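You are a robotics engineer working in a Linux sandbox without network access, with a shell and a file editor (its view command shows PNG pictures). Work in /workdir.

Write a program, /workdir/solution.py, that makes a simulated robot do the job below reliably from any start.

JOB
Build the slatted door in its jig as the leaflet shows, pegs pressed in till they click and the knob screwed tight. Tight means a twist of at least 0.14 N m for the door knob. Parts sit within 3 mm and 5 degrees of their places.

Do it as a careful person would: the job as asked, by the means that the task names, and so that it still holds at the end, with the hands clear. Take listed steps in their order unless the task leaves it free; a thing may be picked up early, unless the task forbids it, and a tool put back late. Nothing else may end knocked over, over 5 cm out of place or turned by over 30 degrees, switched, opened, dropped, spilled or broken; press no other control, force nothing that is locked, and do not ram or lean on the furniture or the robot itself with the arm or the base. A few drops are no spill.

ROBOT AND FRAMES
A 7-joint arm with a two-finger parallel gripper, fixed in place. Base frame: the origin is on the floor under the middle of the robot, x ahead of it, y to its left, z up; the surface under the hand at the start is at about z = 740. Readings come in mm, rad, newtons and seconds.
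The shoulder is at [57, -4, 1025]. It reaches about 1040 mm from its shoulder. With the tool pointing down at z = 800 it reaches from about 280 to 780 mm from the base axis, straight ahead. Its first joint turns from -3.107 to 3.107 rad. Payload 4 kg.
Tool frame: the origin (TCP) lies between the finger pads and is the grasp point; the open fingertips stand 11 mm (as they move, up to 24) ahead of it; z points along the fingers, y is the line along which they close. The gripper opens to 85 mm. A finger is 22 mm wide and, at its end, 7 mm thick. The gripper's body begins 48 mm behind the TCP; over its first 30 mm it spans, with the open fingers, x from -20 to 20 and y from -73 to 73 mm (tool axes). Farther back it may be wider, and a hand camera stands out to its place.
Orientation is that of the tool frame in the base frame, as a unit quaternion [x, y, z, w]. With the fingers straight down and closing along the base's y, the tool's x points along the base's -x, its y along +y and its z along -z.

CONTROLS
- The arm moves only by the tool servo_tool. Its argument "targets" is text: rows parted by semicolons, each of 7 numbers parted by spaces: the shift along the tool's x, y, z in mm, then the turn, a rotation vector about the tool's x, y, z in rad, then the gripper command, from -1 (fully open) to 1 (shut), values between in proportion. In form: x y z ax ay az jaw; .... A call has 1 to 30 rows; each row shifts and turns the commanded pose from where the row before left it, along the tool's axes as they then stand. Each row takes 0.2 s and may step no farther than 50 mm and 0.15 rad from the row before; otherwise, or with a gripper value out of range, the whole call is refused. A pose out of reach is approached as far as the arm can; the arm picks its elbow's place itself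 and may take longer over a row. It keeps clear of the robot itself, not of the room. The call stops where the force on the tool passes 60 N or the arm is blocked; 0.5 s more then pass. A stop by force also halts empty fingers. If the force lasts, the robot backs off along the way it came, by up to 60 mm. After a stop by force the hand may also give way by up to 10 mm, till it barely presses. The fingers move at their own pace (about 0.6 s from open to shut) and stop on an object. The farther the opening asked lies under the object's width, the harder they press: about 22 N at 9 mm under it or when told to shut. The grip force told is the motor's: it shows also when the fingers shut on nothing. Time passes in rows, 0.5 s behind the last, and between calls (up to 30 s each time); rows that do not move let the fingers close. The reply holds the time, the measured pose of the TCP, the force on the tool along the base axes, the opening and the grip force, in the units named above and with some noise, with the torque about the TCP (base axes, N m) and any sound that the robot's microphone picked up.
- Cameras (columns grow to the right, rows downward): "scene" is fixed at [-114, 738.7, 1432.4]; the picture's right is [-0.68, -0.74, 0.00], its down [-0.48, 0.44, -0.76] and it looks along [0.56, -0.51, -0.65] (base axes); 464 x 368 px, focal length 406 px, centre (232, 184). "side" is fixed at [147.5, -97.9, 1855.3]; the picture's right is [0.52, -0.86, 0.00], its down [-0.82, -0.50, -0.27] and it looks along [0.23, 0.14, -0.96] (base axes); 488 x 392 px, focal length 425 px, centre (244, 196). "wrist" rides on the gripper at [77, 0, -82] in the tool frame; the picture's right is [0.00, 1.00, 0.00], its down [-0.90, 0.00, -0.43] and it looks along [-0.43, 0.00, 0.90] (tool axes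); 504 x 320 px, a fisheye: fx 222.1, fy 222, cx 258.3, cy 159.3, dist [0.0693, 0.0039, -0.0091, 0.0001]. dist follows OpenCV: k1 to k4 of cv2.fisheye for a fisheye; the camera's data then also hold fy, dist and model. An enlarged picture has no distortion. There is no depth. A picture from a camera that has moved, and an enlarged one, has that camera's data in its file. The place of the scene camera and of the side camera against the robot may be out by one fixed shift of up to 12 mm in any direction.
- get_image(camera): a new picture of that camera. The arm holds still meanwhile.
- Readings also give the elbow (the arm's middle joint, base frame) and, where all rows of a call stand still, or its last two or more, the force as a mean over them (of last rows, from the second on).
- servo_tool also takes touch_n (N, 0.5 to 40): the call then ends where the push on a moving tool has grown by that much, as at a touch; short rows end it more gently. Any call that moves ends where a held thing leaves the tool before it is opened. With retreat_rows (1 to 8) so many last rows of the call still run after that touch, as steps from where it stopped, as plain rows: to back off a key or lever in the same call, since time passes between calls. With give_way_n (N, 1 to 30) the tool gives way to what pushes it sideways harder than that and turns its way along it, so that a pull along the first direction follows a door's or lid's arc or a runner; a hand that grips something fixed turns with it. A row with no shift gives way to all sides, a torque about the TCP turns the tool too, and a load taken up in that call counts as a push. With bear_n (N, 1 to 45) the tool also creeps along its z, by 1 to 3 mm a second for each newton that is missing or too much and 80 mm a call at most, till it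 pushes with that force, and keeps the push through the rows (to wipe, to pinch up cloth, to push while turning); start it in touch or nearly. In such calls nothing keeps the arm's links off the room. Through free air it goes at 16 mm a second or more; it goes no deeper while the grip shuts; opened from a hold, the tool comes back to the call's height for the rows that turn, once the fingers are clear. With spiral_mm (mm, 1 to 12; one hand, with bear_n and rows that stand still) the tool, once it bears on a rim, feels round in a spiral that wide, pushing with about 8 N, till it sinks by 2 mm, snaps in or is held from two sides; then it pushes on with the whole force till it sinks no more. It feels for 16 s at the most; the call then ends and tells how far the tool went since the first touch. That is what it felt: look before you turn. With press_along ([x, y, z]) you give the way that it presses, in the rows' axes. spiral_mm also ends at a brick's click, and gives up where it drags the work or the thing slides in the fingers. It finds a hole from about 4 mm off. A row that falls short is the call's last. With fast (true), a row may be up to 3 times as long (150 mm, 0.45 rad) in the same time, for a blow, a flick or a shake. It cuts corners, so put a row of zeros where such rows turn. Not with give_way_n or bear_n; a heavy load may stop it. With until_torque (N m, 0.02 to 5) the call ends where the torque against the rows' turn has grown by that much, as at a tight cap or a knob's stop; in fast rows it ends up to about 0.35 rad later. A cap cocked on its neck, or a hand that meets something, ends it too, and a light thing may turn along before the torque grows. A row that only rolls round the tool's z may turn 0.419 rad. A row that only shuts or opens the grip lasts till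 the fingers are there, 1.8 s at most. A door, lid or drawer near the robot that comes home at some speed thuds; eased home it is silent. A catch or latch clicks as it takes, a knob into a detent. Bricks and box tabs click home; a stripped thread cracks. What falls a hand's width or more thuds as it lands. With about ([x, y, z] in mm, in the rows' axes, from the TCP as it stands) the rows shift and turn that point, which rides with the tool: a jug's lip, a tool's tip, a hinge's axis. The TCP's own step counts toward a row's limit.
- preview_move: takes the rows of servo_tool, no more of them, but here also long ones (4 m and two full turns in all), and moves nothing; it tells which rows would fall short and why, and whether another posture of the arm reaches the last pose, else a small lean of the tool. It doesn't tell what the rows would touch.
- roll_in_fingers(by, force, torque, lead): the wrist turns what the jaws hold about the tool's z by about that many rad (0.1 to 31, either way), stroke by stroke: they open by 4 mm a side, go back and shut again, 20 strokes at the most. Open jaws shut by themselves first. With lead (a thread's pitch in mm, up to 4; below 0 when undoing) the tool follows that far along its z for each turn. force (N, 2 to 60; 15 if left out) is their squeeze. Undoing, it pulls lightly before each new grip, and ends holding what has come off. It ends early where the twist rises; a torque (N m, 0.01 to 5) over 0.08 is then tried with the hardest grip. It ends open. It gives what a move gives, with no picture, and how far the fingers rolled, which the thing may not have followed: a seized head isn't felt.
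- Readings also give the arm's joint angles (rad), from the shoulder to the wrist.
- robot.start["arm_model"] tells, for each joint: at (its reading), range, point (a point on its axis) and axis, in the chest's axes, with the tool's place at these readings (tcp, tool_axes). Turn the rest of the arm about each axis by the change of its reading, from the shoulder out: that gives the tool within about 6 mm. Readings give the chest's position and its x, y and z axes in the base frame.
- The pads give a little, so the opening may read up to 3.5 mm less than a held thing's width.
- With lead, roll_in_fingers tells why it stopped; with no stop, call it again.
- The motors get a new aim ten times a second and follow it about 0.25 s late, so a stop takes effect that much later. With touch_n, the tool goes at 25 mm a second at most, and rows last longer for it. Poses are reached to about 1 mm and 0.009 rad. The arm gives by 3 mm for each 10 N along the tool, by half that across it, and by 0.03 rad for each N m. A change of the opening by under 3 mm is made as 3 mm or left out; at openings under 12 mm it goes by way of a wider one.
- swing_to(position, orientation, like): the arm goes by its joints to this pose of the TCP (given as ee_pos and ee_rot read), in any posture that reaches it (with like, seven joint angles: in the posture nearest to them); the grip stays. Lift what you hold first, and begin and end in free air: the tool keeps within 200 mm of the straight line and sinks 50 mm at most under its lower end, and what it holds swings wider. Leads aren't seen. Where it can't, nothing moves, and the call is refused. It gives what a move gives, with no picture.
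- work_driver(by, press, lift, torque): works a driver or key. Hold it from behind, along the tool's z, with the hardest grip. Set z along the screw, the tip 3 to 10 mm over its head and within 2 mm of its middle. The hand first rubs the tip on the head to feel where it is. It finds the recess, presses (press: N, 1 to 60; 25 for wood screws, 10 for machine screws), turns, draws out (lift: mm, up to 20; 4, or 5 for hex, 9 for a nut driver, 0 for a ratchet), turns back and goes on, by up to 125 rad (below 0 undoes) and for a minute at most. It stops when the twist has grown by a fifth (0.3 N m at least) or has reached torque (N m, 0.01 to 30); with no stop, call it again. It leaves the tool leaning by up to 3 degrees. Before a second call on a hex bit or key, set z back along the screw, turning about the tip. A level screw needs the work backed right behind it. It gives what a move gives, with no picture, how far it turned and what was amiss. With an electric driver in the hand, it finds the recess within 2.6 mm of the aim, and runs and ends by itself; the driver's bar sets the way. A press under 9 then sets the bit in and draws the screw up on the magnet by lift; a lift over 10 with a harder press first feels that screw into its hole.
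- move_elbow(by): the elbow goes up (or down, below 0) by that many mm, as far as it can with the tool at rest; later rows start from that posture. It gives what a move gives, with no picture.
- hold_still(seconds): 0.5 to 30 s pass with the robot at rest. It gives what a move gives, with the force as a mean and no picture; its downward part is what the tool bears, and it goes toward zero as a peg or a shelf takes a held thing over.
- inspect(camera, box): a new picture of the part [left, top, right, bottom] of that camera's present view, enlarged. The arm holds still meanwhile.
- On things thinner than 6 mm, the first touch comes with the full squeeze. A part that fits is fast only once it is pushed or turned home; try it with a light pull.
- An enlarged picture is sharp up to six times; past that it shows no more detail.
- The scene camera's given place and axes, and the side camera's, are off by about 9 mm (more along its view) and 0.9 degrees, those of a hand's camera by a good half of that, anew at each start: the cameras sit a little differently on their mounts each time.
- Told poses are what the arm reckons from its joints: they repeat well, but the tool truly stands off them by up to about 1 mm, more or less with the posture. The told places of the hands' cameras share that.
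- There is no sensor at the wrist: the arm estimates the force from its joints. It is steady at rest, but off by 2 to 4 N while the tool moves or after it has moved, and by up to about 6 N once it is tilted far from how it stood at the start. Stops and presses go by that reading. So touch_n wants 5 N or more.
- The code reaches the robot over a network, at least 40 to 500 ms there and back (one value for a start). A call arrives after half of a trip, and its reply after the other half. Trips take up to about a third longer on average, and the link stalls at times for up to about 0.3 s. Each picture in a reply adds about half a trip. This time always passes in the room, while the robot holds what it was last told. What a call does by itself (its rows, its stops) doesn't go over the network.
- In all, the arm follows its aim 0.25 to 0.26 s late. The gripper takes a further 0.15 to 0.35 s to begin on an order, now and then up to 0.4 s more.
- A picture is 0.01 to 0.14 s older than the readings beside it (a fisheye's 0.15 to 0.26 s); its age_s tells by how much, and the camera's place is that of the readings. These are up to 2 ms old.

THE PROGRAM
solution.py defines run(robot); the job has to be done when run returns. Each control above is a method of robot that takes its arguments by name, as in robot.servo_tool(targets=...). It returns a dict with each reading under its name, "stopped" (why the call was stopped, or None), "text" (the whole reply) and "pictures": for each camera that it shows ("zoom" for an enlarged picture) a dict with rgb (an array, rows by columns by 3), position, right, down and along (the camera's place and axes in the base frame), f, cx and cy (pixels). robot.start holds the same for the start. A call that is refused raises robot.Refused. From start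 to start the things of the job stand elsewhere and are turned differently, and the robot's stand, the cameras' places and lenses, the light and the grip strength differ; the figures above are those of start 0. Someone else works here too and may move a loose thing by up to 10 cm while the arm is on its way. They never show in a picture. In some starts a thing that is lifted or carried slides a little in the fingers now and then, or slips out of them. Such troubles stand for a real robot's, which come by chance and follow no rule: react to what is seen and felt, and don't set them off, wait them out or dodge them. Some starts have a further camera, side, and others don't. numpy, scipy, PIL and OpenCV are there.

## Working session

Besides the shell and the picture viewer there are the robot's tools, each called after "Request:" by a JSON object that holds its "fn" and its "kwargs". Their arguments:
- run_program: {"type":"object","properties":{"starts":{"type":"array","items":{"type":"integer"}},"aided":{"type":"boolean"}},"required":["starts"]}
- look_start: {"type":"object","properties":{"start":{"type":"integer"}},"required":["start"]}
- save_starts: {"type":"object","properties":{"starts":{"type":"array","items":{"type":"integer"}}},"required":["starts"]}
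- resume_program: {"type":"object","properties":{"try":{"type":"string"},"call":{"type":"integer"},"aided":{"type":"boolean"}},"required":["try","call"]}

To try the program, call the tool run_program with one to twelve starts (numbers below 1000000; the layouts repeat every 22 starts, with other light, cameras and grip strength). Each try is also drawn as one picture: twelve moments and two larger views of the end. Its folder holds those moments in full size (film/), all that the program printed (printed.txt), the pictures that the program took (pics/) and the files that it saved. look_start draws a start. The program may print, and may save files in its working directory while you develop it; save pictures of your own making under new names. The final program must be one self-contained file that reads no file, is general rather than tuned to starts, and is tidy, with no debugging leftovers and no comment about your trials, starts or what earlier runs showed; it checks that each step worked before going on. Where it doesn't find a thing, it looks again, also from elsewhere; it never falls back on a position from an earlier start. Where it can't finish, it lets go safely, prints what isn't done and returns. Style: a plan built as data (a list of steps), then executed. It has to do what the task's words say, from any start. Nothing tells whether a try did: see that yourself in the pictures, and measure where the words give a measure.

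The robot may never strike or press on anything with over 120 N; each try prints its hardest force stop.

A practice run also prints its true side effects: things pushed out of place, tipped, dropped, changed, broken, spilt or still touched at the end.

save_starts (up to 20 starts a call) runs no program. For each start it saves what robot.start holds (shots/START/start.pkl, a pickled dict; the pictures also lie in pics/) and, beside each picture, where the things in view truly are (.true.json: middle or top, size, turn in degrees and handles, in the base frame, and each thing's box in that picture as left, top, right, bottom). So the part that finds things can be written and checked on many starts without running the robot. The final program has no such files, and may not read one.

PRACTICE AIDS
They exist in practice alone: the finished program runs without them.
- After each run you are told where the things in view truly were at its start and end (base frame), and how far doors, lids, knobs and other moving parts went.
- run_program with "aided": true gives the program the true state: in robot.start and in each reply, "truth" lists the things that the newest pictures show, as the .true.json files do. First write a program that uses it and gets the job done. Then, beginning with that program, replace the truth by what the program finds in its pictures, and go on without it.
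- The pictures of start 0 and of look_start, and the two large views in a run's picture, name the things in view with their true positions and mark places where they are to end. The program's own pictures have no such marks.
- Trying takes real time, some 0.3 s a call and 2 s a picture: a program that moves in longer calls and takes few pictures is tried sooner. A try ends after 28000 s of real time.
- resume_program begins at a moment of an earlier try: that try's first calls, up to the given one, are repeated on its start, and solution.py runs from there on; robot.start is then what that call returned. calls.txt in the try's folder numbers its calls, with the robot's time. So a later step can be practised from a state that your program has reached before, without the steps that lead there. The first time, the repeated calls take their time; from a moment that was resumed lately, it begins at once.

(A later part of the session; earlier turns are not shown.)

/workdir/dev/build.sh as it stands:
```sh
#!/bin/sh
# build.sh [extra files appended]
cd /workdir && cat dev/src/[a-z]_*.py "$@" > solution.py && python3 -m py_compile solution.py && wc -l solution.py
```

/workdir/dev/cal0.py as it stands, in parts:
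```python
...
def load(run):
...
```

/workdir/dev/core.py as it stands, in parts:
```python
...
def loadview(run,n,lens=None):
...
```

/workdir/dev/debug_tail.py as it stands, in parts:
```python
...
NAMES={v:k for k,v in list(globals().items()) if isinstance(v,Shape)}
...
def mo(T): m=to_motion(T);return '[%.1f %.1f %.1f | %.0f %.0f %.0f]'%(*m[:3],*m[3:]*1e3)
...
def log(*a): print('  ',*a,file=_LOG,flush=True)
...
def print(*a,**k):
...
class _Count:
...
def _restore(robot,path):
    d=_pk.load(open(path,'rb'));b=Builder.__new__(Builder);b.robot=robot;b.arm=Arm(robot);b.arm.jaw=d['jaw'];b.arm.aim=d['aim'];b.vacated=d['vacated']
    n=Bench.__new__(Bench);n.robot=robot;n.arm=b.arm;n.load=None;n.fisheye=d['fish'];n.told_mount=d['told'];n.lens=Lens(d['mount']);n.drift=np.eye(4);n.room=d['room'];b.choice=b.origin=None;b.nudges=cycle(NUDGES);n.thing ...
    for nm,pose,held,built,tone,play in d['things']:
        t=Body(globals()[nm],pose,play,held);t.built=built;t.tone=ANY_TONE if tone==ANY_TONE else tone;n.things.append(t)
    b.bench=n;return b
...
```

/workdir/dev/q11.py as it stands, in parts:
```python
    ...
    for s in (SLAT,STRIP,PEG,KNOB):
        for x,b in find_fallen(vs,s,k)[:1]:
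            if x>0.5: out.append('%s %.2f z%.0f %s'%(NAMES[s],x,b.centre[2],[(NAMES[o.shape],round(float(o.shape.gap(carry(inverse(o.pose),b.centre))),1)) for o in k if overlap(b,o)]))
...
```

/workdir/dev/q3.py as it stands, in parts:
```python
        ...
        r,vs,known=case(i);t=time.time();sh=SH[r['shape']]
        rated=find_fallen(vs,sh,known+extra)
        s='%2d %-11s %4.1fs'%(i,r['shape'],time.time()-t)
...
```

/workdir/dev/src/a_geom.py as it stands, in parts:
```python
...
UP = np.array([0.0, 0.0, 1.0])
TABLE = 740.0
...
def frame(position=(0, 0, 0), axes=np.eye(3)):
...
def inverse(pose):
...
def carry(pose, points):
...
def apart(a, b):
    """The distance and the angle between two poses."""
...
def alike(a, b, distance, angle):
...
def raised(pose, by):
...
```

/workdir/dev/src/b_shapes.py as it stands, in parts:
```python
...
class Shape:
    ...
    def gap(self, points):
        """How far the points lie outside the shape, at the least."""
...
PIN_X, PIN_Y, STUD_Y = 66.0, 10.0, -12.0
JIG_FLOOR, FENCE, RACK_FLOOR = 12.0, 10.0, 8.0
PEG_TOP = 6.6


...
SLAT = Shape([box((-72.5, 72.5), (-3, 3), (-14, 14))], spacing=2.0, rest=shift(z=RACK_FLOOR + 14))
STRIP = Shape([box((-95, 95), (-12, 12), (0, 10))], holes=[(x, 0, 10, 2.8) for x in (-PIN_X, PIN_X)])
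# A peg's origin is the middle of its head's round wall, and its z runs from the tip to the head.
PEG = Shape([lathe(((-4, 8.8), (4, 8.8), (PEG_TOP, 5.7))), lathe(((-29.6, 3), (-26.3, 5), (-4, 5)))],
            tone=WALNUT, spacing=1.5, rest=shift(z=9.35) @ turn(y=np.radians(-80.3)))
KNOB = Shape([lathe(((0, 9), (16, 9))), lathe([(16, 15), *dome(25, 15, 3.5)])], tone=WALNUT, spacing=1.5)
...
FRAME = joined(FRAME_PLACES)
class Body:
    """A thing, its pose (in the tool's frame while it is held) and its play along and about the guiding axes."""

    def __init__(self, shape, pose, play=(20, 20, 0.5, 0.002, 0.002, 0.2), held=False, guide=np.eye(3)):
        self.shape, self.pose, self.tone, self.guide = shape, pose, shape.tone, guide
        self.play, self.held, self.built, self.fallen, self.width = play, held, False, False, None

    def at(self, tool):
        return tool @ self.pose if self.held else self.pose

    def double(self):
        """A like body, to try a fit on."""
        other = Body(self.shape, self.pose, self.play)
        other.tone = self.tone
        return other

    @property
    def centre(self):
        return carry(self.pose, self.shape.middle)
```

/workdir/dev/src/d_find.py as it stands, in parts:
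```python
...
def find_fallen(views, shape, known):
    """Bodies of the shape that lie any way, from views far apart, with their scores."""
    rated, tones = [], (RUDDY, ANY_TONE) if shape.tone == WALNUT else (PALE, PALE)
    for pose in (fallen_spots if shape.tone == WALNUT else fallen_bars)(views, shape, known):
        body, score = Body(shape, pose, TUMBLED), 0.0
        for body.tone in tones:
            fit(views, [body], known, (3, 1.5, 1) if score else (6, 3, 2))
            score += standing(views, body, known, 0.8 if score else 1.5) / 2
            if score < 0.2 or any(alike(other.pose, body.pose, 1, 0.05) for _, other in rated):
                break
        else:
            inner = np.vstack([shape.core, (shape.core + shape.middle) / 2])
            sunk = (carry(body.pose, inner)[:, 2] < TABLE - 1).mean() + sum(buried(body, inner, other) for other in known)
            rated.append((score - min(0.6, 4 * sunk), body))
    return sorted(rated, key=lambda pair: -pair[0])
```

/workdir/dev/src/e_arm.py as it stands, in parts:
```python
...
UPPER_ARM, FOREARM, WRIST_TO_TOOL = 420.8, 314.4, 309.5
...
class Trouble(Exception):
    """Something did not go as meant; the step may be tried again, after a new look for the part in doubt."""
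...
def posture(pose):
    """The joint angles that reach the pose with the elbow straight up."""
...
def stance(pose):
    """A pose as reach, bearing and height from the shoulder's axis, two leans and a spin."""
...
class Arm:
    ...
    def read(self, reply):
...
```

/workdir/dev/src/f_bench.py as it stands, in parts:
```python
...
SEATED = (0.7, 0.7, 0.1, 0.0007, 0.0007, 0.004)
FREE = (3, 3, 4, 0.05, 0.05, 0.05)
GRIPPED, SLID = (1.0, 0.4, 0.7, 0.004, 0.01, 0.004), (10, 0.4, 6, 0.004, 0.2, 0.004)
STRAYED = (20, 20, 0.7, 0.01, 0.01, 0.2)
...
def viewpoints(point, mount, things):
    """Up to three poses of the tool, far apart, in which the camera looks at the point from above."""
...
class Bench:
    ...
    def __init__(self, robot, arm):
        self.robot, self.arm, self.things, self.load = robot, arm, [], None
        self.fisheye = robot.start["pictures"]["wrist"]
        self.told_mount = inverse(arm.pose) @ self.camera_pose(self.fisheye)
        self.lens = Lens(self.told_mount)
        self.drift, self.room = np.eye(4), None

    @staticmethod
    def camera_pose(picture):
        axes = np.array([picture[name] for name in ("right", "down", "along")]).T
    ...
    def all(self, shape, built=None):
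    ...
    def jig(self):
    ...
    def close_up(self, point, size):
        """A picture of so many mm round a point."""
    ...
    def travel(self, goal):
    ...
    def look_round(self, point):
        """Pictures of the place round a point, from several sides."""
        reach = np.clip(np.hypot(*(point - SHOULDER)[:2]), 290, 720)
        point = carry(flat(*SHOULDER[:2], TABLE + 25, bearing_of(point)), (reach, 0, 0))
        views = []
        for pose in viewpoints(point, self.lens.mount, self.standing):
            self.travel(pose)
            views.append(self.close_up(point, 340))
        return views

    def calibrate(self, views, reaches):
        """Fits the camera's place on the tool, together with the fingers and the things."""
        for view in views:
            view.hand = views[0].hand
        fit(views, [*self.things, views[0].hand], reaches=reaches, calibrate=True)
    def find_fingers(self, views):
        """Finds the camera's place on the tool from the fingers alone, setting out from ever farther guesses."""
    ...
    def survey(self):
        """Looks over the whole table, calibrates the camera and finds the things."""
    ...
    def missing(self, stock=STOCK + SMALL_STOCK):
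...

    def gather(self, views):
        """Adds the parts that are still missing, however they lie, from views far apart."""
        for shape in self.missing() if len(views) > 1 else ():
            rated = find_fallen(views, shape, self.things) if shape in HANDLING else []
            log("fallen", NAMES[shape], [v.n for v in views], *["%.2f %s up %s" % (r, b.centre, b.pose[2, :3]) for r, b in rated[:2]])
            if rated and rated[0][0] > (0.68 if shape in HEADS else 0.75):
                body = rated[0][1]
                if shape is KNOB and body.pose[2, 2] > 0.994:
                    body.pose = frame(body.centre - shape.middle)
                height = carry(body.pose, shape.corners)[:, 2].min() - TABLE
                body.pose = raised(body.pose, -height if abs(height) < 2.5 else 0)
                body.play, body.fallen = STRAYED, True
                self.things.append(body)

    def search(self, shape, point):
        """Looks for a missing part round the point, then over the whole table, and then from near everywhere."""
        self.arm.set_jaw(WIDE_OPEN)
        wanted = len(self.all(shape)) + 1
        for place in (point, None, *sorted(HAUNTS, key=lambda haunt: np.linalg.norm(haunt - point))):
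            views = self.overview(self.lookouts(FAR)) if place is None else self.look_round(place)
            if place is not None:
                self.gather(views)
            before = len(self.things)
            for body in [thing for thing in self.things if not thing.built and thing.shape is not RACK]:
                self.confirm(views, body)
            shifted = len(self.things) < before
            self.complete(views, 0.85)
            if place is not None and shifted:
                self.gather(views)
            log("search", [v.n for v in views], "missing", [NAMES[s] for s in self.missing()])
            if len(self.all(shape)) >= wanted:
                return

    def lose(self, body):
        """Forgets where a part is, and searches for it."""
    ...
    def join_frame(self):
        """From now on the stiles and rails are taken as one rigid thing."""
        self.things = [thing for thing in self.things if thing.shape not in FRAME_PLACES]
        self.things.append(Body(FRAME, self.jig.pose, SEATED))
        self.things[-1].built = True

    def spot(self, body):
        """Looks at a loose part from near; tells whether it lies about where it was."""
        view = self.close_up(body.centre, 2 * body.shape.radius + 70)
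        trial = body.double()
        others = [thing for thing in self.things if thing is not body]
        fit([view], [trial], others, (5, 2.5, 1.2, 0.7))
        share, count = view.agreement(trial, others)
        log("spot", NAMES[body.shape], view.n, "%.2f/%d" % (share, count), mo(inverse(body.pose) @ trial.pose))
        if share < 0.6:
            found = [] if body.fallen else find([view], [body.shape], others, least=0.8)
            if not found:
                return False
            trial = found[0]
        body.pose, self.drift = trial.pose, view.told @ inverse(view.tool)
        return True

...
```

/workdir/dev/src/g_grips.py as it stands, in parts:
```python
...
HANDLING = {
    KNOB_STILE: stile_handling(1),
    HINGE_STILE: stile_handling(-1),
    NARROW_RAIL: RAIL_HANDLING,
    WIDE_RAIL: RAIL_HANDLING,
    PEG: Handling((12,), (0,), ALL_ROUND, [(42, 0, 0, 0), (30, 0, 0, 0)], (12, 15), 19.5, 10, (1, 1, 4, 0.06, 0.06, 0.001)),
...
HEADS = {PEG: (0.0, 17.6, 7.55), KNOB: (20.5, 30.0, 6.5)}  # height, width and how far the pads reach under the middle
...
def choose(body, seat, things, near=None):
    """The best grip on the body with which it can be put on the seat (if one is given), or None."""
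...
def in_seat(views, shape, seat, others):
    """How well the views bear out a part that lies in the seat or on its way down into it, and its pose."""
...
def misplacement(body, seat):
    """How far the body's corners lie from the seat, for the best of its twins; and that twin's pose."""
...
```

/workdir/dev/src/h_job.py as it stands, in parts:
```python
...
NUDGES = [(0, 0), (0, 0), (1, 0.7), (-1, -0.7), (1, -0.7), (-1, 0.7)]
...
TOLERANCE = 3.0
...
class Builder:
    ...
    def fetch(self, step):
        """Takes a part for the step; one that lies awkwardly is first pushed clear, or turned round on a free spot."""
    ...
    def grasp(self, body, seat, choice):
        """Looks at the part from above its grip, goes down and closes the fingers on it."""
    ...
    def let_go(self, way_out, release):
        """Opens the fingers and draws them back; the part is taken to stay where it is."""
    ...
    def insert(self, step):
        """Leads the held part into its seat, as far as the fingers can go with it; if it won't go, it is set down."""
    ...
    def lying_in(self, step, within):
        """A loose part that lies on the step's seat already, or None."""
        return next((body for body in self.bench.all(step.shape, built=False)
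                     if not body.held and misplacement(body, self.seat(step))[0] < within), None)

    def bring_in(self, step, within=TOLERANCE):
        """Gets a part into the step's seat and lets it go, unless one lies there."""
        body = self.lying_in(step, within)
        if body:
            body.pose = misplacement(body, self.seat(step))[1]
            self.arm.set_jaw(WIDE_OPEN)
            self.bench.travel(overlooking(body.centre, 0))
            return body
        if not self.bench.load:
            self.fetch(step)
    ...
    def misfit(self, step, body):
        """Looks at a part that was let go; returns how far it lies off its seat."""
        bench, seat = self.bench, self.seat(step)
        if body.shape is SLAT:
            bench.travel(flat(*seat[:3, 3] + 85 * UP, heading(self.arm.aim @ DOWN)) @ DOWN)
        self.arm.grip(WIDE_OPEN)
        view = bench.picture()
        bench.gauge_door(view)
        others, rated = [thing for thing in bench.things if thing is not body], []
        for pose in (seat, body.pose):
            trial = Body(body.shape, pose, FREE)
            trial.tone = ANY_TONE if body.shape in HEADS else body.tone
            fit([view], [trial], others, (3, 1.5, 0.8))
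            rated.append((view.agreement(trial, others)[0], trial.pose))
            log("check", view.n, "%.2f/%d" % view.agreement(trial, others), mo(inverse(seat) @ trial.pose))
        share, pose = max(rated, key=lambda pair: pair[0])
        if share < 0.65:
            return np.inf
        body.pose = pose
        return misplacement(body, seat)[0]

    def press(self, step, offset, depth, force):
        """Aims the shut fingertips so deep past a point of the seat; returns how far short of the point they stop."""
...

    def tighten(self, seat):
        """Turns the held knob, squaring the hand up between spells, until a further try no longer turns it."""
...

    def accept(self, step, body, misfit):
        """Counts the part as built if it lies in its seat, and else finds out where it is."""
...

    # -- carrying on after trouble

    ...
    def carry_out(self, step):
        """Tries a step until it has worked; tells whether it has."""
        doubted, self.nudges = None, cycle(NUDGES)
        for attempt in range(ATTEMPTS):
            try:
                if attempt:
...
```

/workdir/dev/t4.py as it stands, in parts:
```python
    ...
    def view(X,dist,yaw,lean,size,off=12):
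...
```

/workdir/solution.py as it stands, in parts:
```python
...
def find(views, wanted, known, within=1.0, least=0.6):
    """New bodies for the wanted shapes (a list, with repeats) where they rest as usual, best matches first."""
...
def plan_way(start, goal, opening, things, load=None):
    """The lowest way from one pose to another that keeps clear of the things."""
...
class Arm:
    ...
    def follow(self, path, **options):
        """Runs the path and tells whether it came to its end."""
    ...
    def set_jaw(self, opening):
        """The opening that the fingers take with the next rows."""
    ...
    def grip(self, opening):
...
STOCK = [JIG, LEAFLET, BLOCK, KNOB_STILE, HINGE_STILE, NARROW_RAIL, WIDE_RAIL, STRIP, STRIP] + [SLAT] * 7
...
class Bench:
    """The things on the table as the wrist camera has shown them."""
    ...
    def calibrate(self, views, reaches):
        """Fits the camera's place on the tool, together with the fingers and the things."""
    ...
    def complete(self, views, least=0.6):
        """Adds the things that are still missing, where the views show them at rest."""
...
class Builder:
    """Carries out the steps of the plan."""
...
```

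```bash
cd /workdir; python3 - <<'E'
p='dev/src/f_bench.py';s=open(p).read()
s=s.replace("FREE = (3, 3, 4, 0.05, 0.05, 0.05)\n","")
s=s.replace('''        self.drift, self.room = np.eye(4), None
''','''        self.drift, self.room = np.eye(4), None
        self.awaited = {}  # the seat that is being filled, under its part's shape
        self.phantoms = []  # poses in which a fallen part seemed to lie, but did not
''')
old=s[s.index("    def gather(self, views):"):s.index("    def search(self, shape, point):")]
new='''    def gather(self, views):
        """Adds the parts that are still missing, however they lie, from views far apart."""
        for shape in dict.fromkeys(self.missing()) if len(views) > 1 else ():
            while shape in HANDLING and shape in self.missing():
                pose = self.whereabouts(views, shape)
                if pose is None:
                    break
                self.things.append(Body(shape, pose, STRAYED))
                self.things[-1].fallen = True

    def whereabouts(self, views, shape):
        """The pose of one more part of this shape, in its seat or anywhere else in the views; or None."""
        if shape in self.awaited:
            score, pose = in_seat(views, shape, self.awaited[shape], self.things)
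            log("seated", NAMES[shape], "%.2f" % score, mo(inverse(self.awaited[shape]) @ pose))
            if score > 0.7 and not any(alike(pose, thing.pose, 12, np.inf) for thing in self.all(shape)):
                return pose
        rated = [(score - 0.15 * sum(alike(body.pose, pose, 12, np.inf) for pose in self.phantoms), body)
                 for score, body in find_fallen(views, shape, self.things)]
        log("fallen", NAMES[shape], [v.n for v in views], *["%.2f %s up %s" % (r, b.centre, b.pose[2, :3]) for r, b in sorted(rated, key=lambda p: -p[0])[:2]])
        score, body = max(rated, key=lambda pair: pair[0], default=(0.0, None))
        if score < (0.68 if shape in HEADS else 0.75):
            return None
        if shape is KNOB and body.pose[2, 2] > 0.994:
            body.pose = frame(body.centre - shape.middle)
        height = carry(body.pose, shape.corners)[:, 2].min() - TABLE
        return raised(body.pose, -height if abs(height) < 2.5 else 0)

'''
s=s.replace(old,new)
s=s.replace('''            if not found:
                return False
''','''            if not found:
                self.phantoms += [body.pose] * body.fallen
                return False
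''')
s=s.replace('''        for pose in viewpoints(point, self.lens.mount, self.standing):
            self.travel(pose)
            views.append(self.close_up(point, 340))
''','''        for pose in viewpoints(point, self.lens.mount, self.standing):
            try:
                self.travel(pose)
            except Trouble:
                if self.arm.stopped:
                    raise
            if alike(self.arm.pose, pose, 80, 0.3):
                views.append(self.close_up(point, 340))
''')
open(p,'w').write(s)

p='dev/src/d_find.py';s=open(p).read()
s=s.replace('''            rated.append((score - min(0.6, 4 * sunk), body))
    return sorted(rated, key=lambda pair: -pair[0])''','''            outline = carry(body.pose, shape.outline)
            support = min([outline[:, 2].min() - TABLE] + [b.shape.gap(carry(inverse(b.pose), outline)).min() for b in known])
            rated.append((score - min(0.6, 4 * sunk) - 0.15 * (support > 5), body))
    return rated''')
open(p,'w').write(s)

p='dev/src/h_job.py';s=open(p).read()
old=s[s.index("        others, rated = [thing for thing in bench.things if thing is not body], []"):s.index("    def press(self")]
new='''        score, pose = in_seat([view], body.shape, seat, [thing for thing in bench.things if thing is not body])
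        log("check", view.n, "%.2f" % score, mo(inverse(seat) @ pose))
        if score < 0.62:
            return np.inf
        body.pose = pose
        return misplacement(body, seat)[0]

'''
s=s.replace(old,new)
old=s[s.index("    def accept(self"):s.index("    # -- carrying on after trouble")]
new='''    def verified(self, step, body, misfit, within):
        """The part that lies in the step's seat; if the first look did not show it there, it is searched for."""
        log("misfit %.1f" % misfit)
        if misfit > within:
            self.bench.lose(body)
            body = self.lying_in(step, within)
            if not body:
                raise Trouble("the part is not in its place")
        return body

    # -- the kinds of step

    def look(self, step):
        self.bench.survey()

    def lay(self, step):
        """Lays a stile or rail in the jig."""
        body = self.bring_in(step, TOLERANCE)
        body = self.verified(step, body, self.misfit(step, body), TOLERANCE)
        body.settle(body.pose)

    def drive(self, step):
        """Sets a peg in its hole and presses it till it clicks."""
        within = HANDLING[PEG].caught + 2
        body = self.bring_in(step, within)
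        body = self.verified(step, body, self.misfit(step, body), within)
        self.arm.heard = ""
        for depth in (16, 23):
            short = self.press(step, (0, 0, PEG.high[2]), depth, 40)
            if "snap" in self.arm.heard:
                break
        if not -4 < short < (2.5 if "snap" in self.arm.heard else 1.0):
            raise Trouble("the peg did not click home", body)
        body.settle(self.seat(step))

    def join(self, step):
        self.bench.join_frame()

    def slot(self, step):
        """Puts a slat in its grooves, and pushes it down them if it sticks."""
        body = self.bring_in(step, TOLERANCE)
        misfit = self.misfit(step, body)
        if TOLERANCE < misfit < HANDLING[SLAT].caught - 4:
            self.press(step, (0, 0, SLAT.high[2] + 2), 5, 8)
            misfit = self.misfit(step, body)
        body = self.verified(step, body, misfit, TOLERANCE)
        body.settle(body.pose)

    def pin(self, step):
        """Lays a strip over its pins and presses it down on both."""
        within = HANDLING[STRIP].caught + 1
        body = self.bring_in(step, within)
        body = self.verified(step, body, self.misfit(step, body), within)
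        shorts = [self.press(step, (x, 0, STRIP.high[2]), 9, 25) for x in (-PIN_X, PIN_X)]
        if not -3.5 < min(shorts) <= max(shorts) < 1.0:
            raise Trouble("the strip is not down on the stile", body)
        body.settle(self.seat(step))

    def screw(self, step):
        """Sets the knob on its stud, turns it until it is tight and feels that it is down on the stile."""
        bench, seat = self.bench, self.seat(step)
        body = self.lying_in(step, HANDLING[KNOB].caught)
        if body:
            choice = choose(body, seat, bench.standing)
            if not choice:
                raise Trouble("the knob cannot be gripped on its stud", body)
            self.grasp(body, seat, choice)
        else:
            if not bench.load:
                self.fetch(step)
            body = bench.load
            self.insert(step)
        tight = self.tighten(seat)
        self.let_go(UP, 7)
        if not tight or not -3 < self.press(step, (0, 0, KNOB.high[2]), 3, 6) < 2:
            raise Trouble("the knob did not come tight", body)
        body.settle(seat)

'''
s=s.replace(old,new)
s=s.replace('''        """A loose part that lies on the step's seat already, or None."""
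        return next((body for body in self.bench.all(step.shape, built=False)
                     if not body.held and misplacement(body, self.seat(step))[0] < within), None)

    def bring_in(self, step, within=TOLERANCE):
        """Gets a part into the step's seat and lets it go, unless one lies there."""
        body = self.lying_in(step, within)
        if body:
            body.pose = misplacement(body, self.seat(step))[1]
''','''        """A loose part that lies on the step's seat already, or None."""
        for body in self.bench.all(step.shape, built=False):
            error, pose = misplacement(body, self.seat(step))
            if error < within and not body.held:
                body.pose = pose
                return body
        return None

    def bring_in(self, step, within):
        """Gets a part into the step's seat and lets it go, unless one lies there."""
        body = self.lying_in(step, within)
        if body:
''')
s=s.replace('''        doubted, self.nudges = None, cycle(NUDGES)
''','''        doubted, self.nudges = None, cycle(NUDGES)
        self.bench.awaited = {step.shape: self.seat(step)} if step.shape else {}
''')
open(p,'w').write(s)

p='dev/src/b_shapes.py';s=open(p).read()
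s=s.replace("PEG_TOP = 6.6\n","").replace("(PEG_TOP, 5.7)","(6.6, 5.7)")
s=s.replace('''    @property
    def centre(self):''','''    def settle(self, pose):
        """From now on the body counts as built in, with little play about this pose."""
        self.pose, self.built, self.fallen, self.play = pose, True, False, SEATED

    @property
    def centre(self):''')
open(p,'w').write(s)
p='dev/src/f_bench.py';s=open(p).read()
s=s.replace('''        self.things.append(Body(FRAME, self.jig.pose, SEATED))
        self.things[-1].built = True''','''        self.things.append(Body(FRAME, None))
        self.things[-1].settle(self.jig.pose)''')
open(p,'w').write(s)
p='dev/debug_tail.py';s=open(p).read()
s=s.replace("n.things=[]\n","n.things=[];n.awaited={};n.phantoms=[]\n")
open(p,'w').write(s)
E
sed -i 's/rated=find_fallen(vs,sh,known+extra)/rated=sorted(find_fallen(vs,sh,known+extra),key=lambda p:-p[0])/' dev/q3.py; sed -i 's/in find_fallen(vs,s,k)\[:1\]/in sorted(find_fallen(vs,s,k),key=lambda p:-p[0])[:1]/' dev/q11.py
cat > dev/k7.py <<'E'
import sys;sys.path.insert(0,'/workdir/dev')
from core import *
v=loadview('023_start10',25)
for p in ((376.9,340,765),(373,353,765)):
    for pose in viewpoints(np.array(p,float),v.lens.mount,[t for t in v.things if not t.held]):
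        print(pose[:3,3],pose[:3,2],'wrist',carry(pose,-WRIST_TO_TOOL*UP),posture(pose),stance(pose))
E
python3 dev/k7.py; python3 dev/p1.py 023_start1:56,57,58,186,187,188
```

```text
[246.53 387.62 911.09] [ 0.68 -0.22 -0.7 ] wrist [  35.75  456.38 1127.03] [ 1.62  0.64  0.    1.79  0.8   1.21 -2.02] [430.16   1.12 911.09  -0.79  -0.11   2.11]
[378.74 343.51 966.47] [ 0.02  0.02 -1.  ] wrist [ 373.49  337.22 1275.86] [ 0.82  0.43  0.    1.57 -0.    1.11 -0.  ] [468.61   0.82 966.47   0.    -0.03   3.14]
[431.57 213.11 911.68] [-0.27  0.66 -0.7 ] wrist [ 515.81    7.76 1127.37] [ 0.02  0.63  0.    1.79 -0.8   1.21  2.02] [428.34   0.52 911.68   0.79  -0.1    4.17]
[241.49 397.36 911.09] [ 0.69 -0.21 -0.7 ] wrist [  29.06  460.87 1127.03] [ 1.64  0.64  0.    1.77  0.8   1.21 -2.01] [436.85   1.14 911.09  -0.79  -0.11   2.11]
[374.75 356.55 966.47] [ 0.02  0.02 -1.  ] wrist [ 369.66  350.14 1275.86] [ 0.85  0.44  0.    1.55 -0.    1.12 -0.  ] [475.6    0.85 966.47   0.    -0.03   3.14]
[430.8  227.5  911.68] [-0.29  0.66 -0.7 ] wrist [ 520.12   24.31 1127.37] [ 0.05  0.64  0.    1.77 -0.8   1.21  2.  ] [435.03   0.55 911.68   0.79  -0.11   4.17]
```

View /workdir/v/m.png

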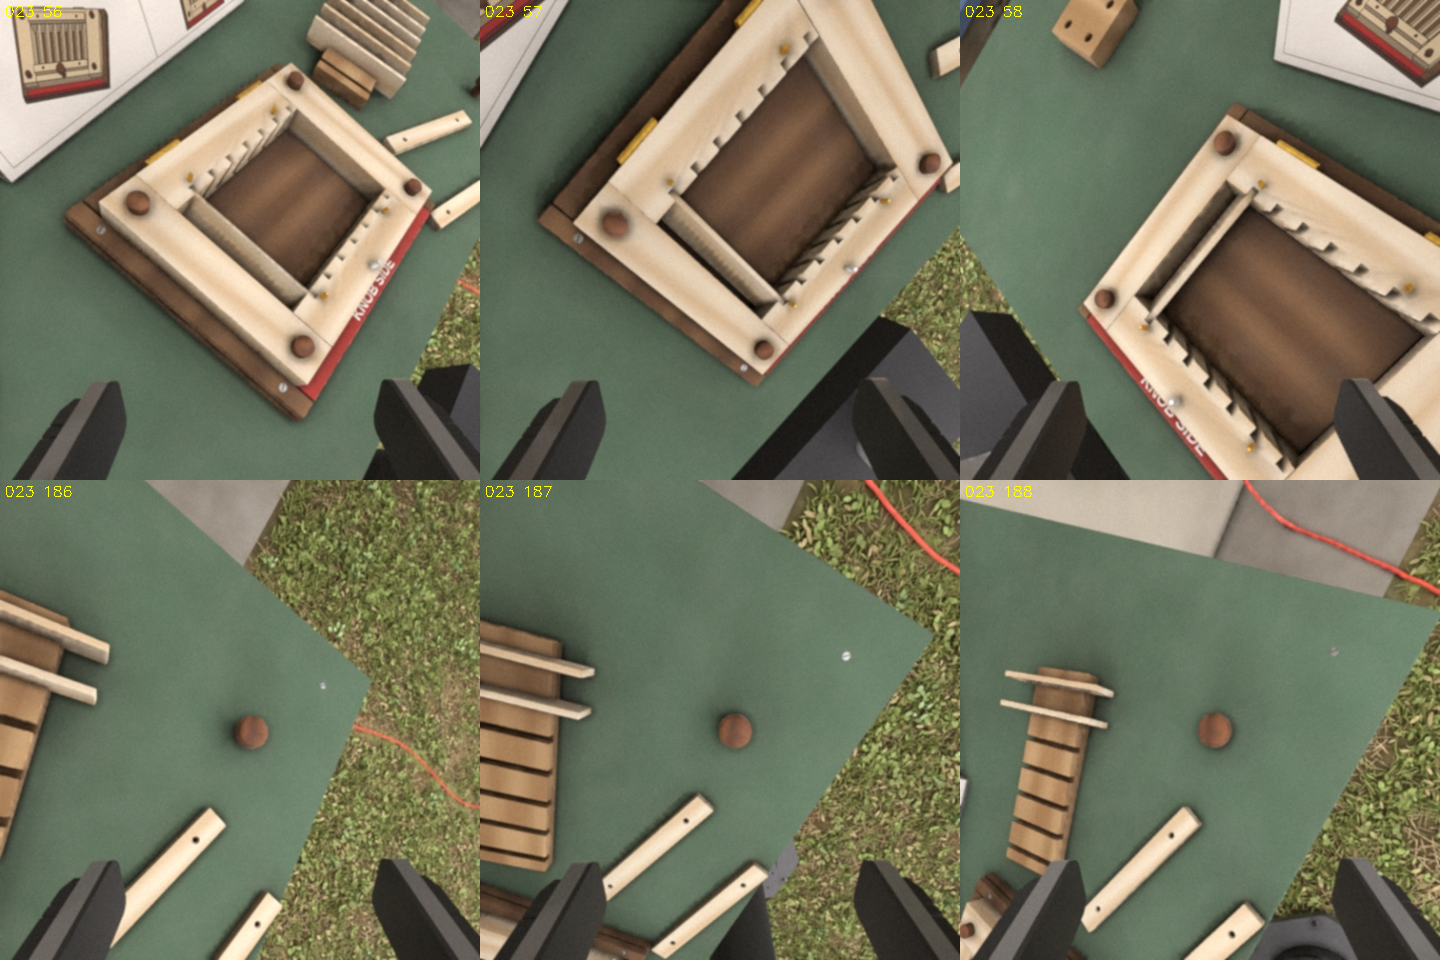

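```bash
cd /workdir; cat > dev/t_trouble.py <<'E'
# deliberate faults, to practise the recovery
class _Late(BaseException): pass
_S=dict(rng=None,armed=None,drops=0,jam=None)
_P={'KNOB_STILE':.3,'HINGE_STILE':.3,'NARROW_RAIL':.3,'WIDE_RAIL':.3,'PEG':.08,'SLAT':.1,'STRIP':.25,'KNOB':.45}
_grasp=Builder.grasp
def _grasp2(self,body,seat,choice):
    _grasp(self,body,seat,choice)
    _S['armed']=_S['rng'].random() if _S['rng'].random()<_P[NAMES[body.shape]] and _S['drops']<4 else None
Builder.grasp=_grasp2
_travel=Bench.travel
def _travel2(self,goal):
    arm=self.arm
    if _tm.time()-_T0>_LIMIT: raise _Late()
    if self.load and _S['armed'] is not None:
        f,_S['armed']=_S['armed'],None;_S['drops']+=1
        if self.load.shape is KNOB: f*=.85
        path=plan_way(arm.aim,goal,self.load.width,self.standing,self.load);k=max(1,int(f*len(path))-1)
        if k>1: arm.follow(path[:k-1])
        arm.set_jaw(min(85,self.load.width+25));arm.follow((path+[path[-1]]*3)[k-1:k+2])
        arm.follow([arm.aim]*2);arm.grip(0);arm.stopped='left the tool'
        print('DROPPED',NAMES[self.load.shape],'%.2f'%f,arm.pose[:3,3].round())
        raise Trouble('test drop')
    _travel(self,goal)
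Bench.travel=_travel2
_lead=Builder.lead_in
def _lead2(self,step,nudge):
    if step.name==_S['jam']: _S['jam']=None;nudge=(3.5,0);print('JAM')
    return _lead(self,step,nudge)
Builder.lead_in=_lead2
_LIMIT=4500
_run=run
def run(robot):
    _S['rng']=np.random.default_rng(int(robot.start['pictures']['scene']['rgb'][::7,::7].astype(int).sum()))
    _S['jam']='put in slat %d'%_S['rng'].integers(1,20)
    try: _run(_Count(robot))
    except _Late: print('LATE')
    log('END real %.0f'%(_tm.time()-_T0))
E
dev/build.sh dev/debug_tail.py dev/t_trouble.py; grep -n "PEG_TOP\|FREE\|accept" solution.py; cat > dev/lint.py <<'E'
import ast,sys,builtins
src=open(sys.argv[1]).read();t=ast.parse(src)
defined=set(dir(builtins));used={}
for n in ast.walk(t):
    if isinstance(n,(ast.FunctionDef,ast.ClassDef)): defined.add(n.name)
    elif isinstance(n,ast.arg): defined.add(n.arg)
    elif isinstance(n,ast.alias): defined.add(n.asname or n.name)
    elif isinstance(n,ast.ExceptHandler) and n.name: defined.add(n.name)
    elif isinstance(n,ast.Name):
        if isinstance(n.ctx,ast.Store): defined.add(n.id)
        else: used[n.id]=n.lineno
print('undefined',{k:v for k,v in used.items() if k not in defined})
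attrs={n.attr for n in ast.walk(t) if isinstance(n,ast.Attribute) and isinstance(n.ctx,ast.Load)}
print('unused',sorted(d for d in defined-set(dir(builtins)) if d not in used and d not in attrs))
print('attrs never read',sorted({n.attr for n in ast.walk(t) if isinstance(n,ast.Attribute) and isinstance(n.ctx,ast.Store)}-attrs))
for f in ast.walk(t):
    if isinstance(f,ast.FunctionDef):
        st={n.id for n in ast.walk(f) if isinstance(n,ast.Name) and isinstance(n.ctx,ast.Store)}|{a.arg for a in f.args.args}
        ld={n.id for n in ast.walk(f) if isinstance(n,ast.Name) and isinstance(n.ctx,ast.Load)}
        u=st-ld-{'_','self'}
        if u: print(f.name,'unused locals',u)
print('longest',max(map(len,src.split('\n'))))
E
python3 dev/lint.py solution.py
cat > dev/k8.py <<'E'
import sys;sys.path.insert(0,'/workdir/dev')
from core import *
r=sys.argv[1]
v0=loadview(r,0);vs=[v0]+[loadview(r,n,v0.lens) for n in range(1,6)]
b=Bench.__new__(Bench);b.lens=v0.lens;b.told_mount=v0.lens.mount.copy();b.things=[]
t=time.time();b.find_fingers(vs);b.things=find(vs,STOCK,[],2.5);b.calibrate(vs,(6,3,1.5,1));b.complete(vs);print([NAMES[s] for s in b.missing()],time.time()-t)
E
python3 dev/k8.py 023_start14
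```

```text
1952 solution.py
undefined {}
unused ['_', '__getattr__', '_restore', '_save', '_sys']
attrs never read ['__getattr__', '_t', 'doubted', 'holes']
look unused locals {'step'}
join unused locals {'step'}
longest 251
   fingers 5 0.9530236535507837 [ 8.87 -1.57  5.67 -2.3   6.25 -2.85]
   found STRIP 1.00 375.91 -527.35 740.04 | tilt 0.2 0.0 mrad yaw 30.89
   found SLAT 0.99 529.01 -274.49 762.08 | tilt 0.1 -0.0 mrad yaw 175.79
   found SLAT 0.99 531.27 -239.76 762.04 | tilt -0.4 -0.0 mrad yaw -4.17
   found STRIP 0.99 365.52 -296.90 740.04 | tilt -0.4 0.0 mrad yaw -115.70
   found BLOCK 0.99 560.09 410.13 739.62 | tilt -0.2 0.6 mrad yaw 90.04
   found SLAT 0.98 534.00 -205.10 762.08 | tilt -0.5 -0.1 mrad yaw -4.21
   found SLAT 0.98 527.16 -309.36 762.04 | tilt 0.1 0.1 mrad yaw 175.84
   found SLAT 0.98 519.29 -414.05 761.90 | tilt 0.2 0.1 mrad yaw 175.76
   found SLAT 0.98 524.41 -344.16 761.95 | tilt -0.0 -0.1 mrad yaw -4.19
   found LEAFLET 0.98 670.25 -20.66 740.69 | tilt -0.0 0.2 mrad yaw -99.31
   found SLAT 0.98 521.83 -379.01 761.91 | tilt -0.1 -0.2 mrad yaw -4.17
   found NARROW_RAIL 0.96 371.02 384.54 740.03 | tilt 0.8 0.0 mrad yaw 178.04
   found JIG 0.96 431.05 -3.62 751.96 | tilt 1.2 -0.7 mrad yaw 90.07
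   found WIDE_RAIL 0.95 389.32 541.45 739.74 | tilt 1.2 0.1 mrad yaw 172.91
   found KNOB_STILE 0.92 433.24 225.21 740.31 | tilt -0.7 -0.2 mrad yaw 1.13
   found HINGE_STILE 0.90 422.25 305.11 739.79 | tilt -0.5 -0.3 mrad yaw 0.27
   found KNOB 1.00 631.90 -486.64 740.01 | tilt -0.0 0.0 mrad yaw -2.06
   found PEG 0.97 669.46 323.46 749.41 | tilt 985.7 0.0 mrad yaw -1.02
   found PEG 0.96 438.67 461.37 749.45 | tilt 985.7 0.0 mrad yaw 65.73
   found PEG 0.94 754.54 259.83 749.42 | tilt 985.7 0.0 mrad yaw -77.52
   found PEG 0.92 601.33 154.98 749.50 | tilt 985.7 0.0 mrad yaw -56.85
[] 36.09098839759827
```

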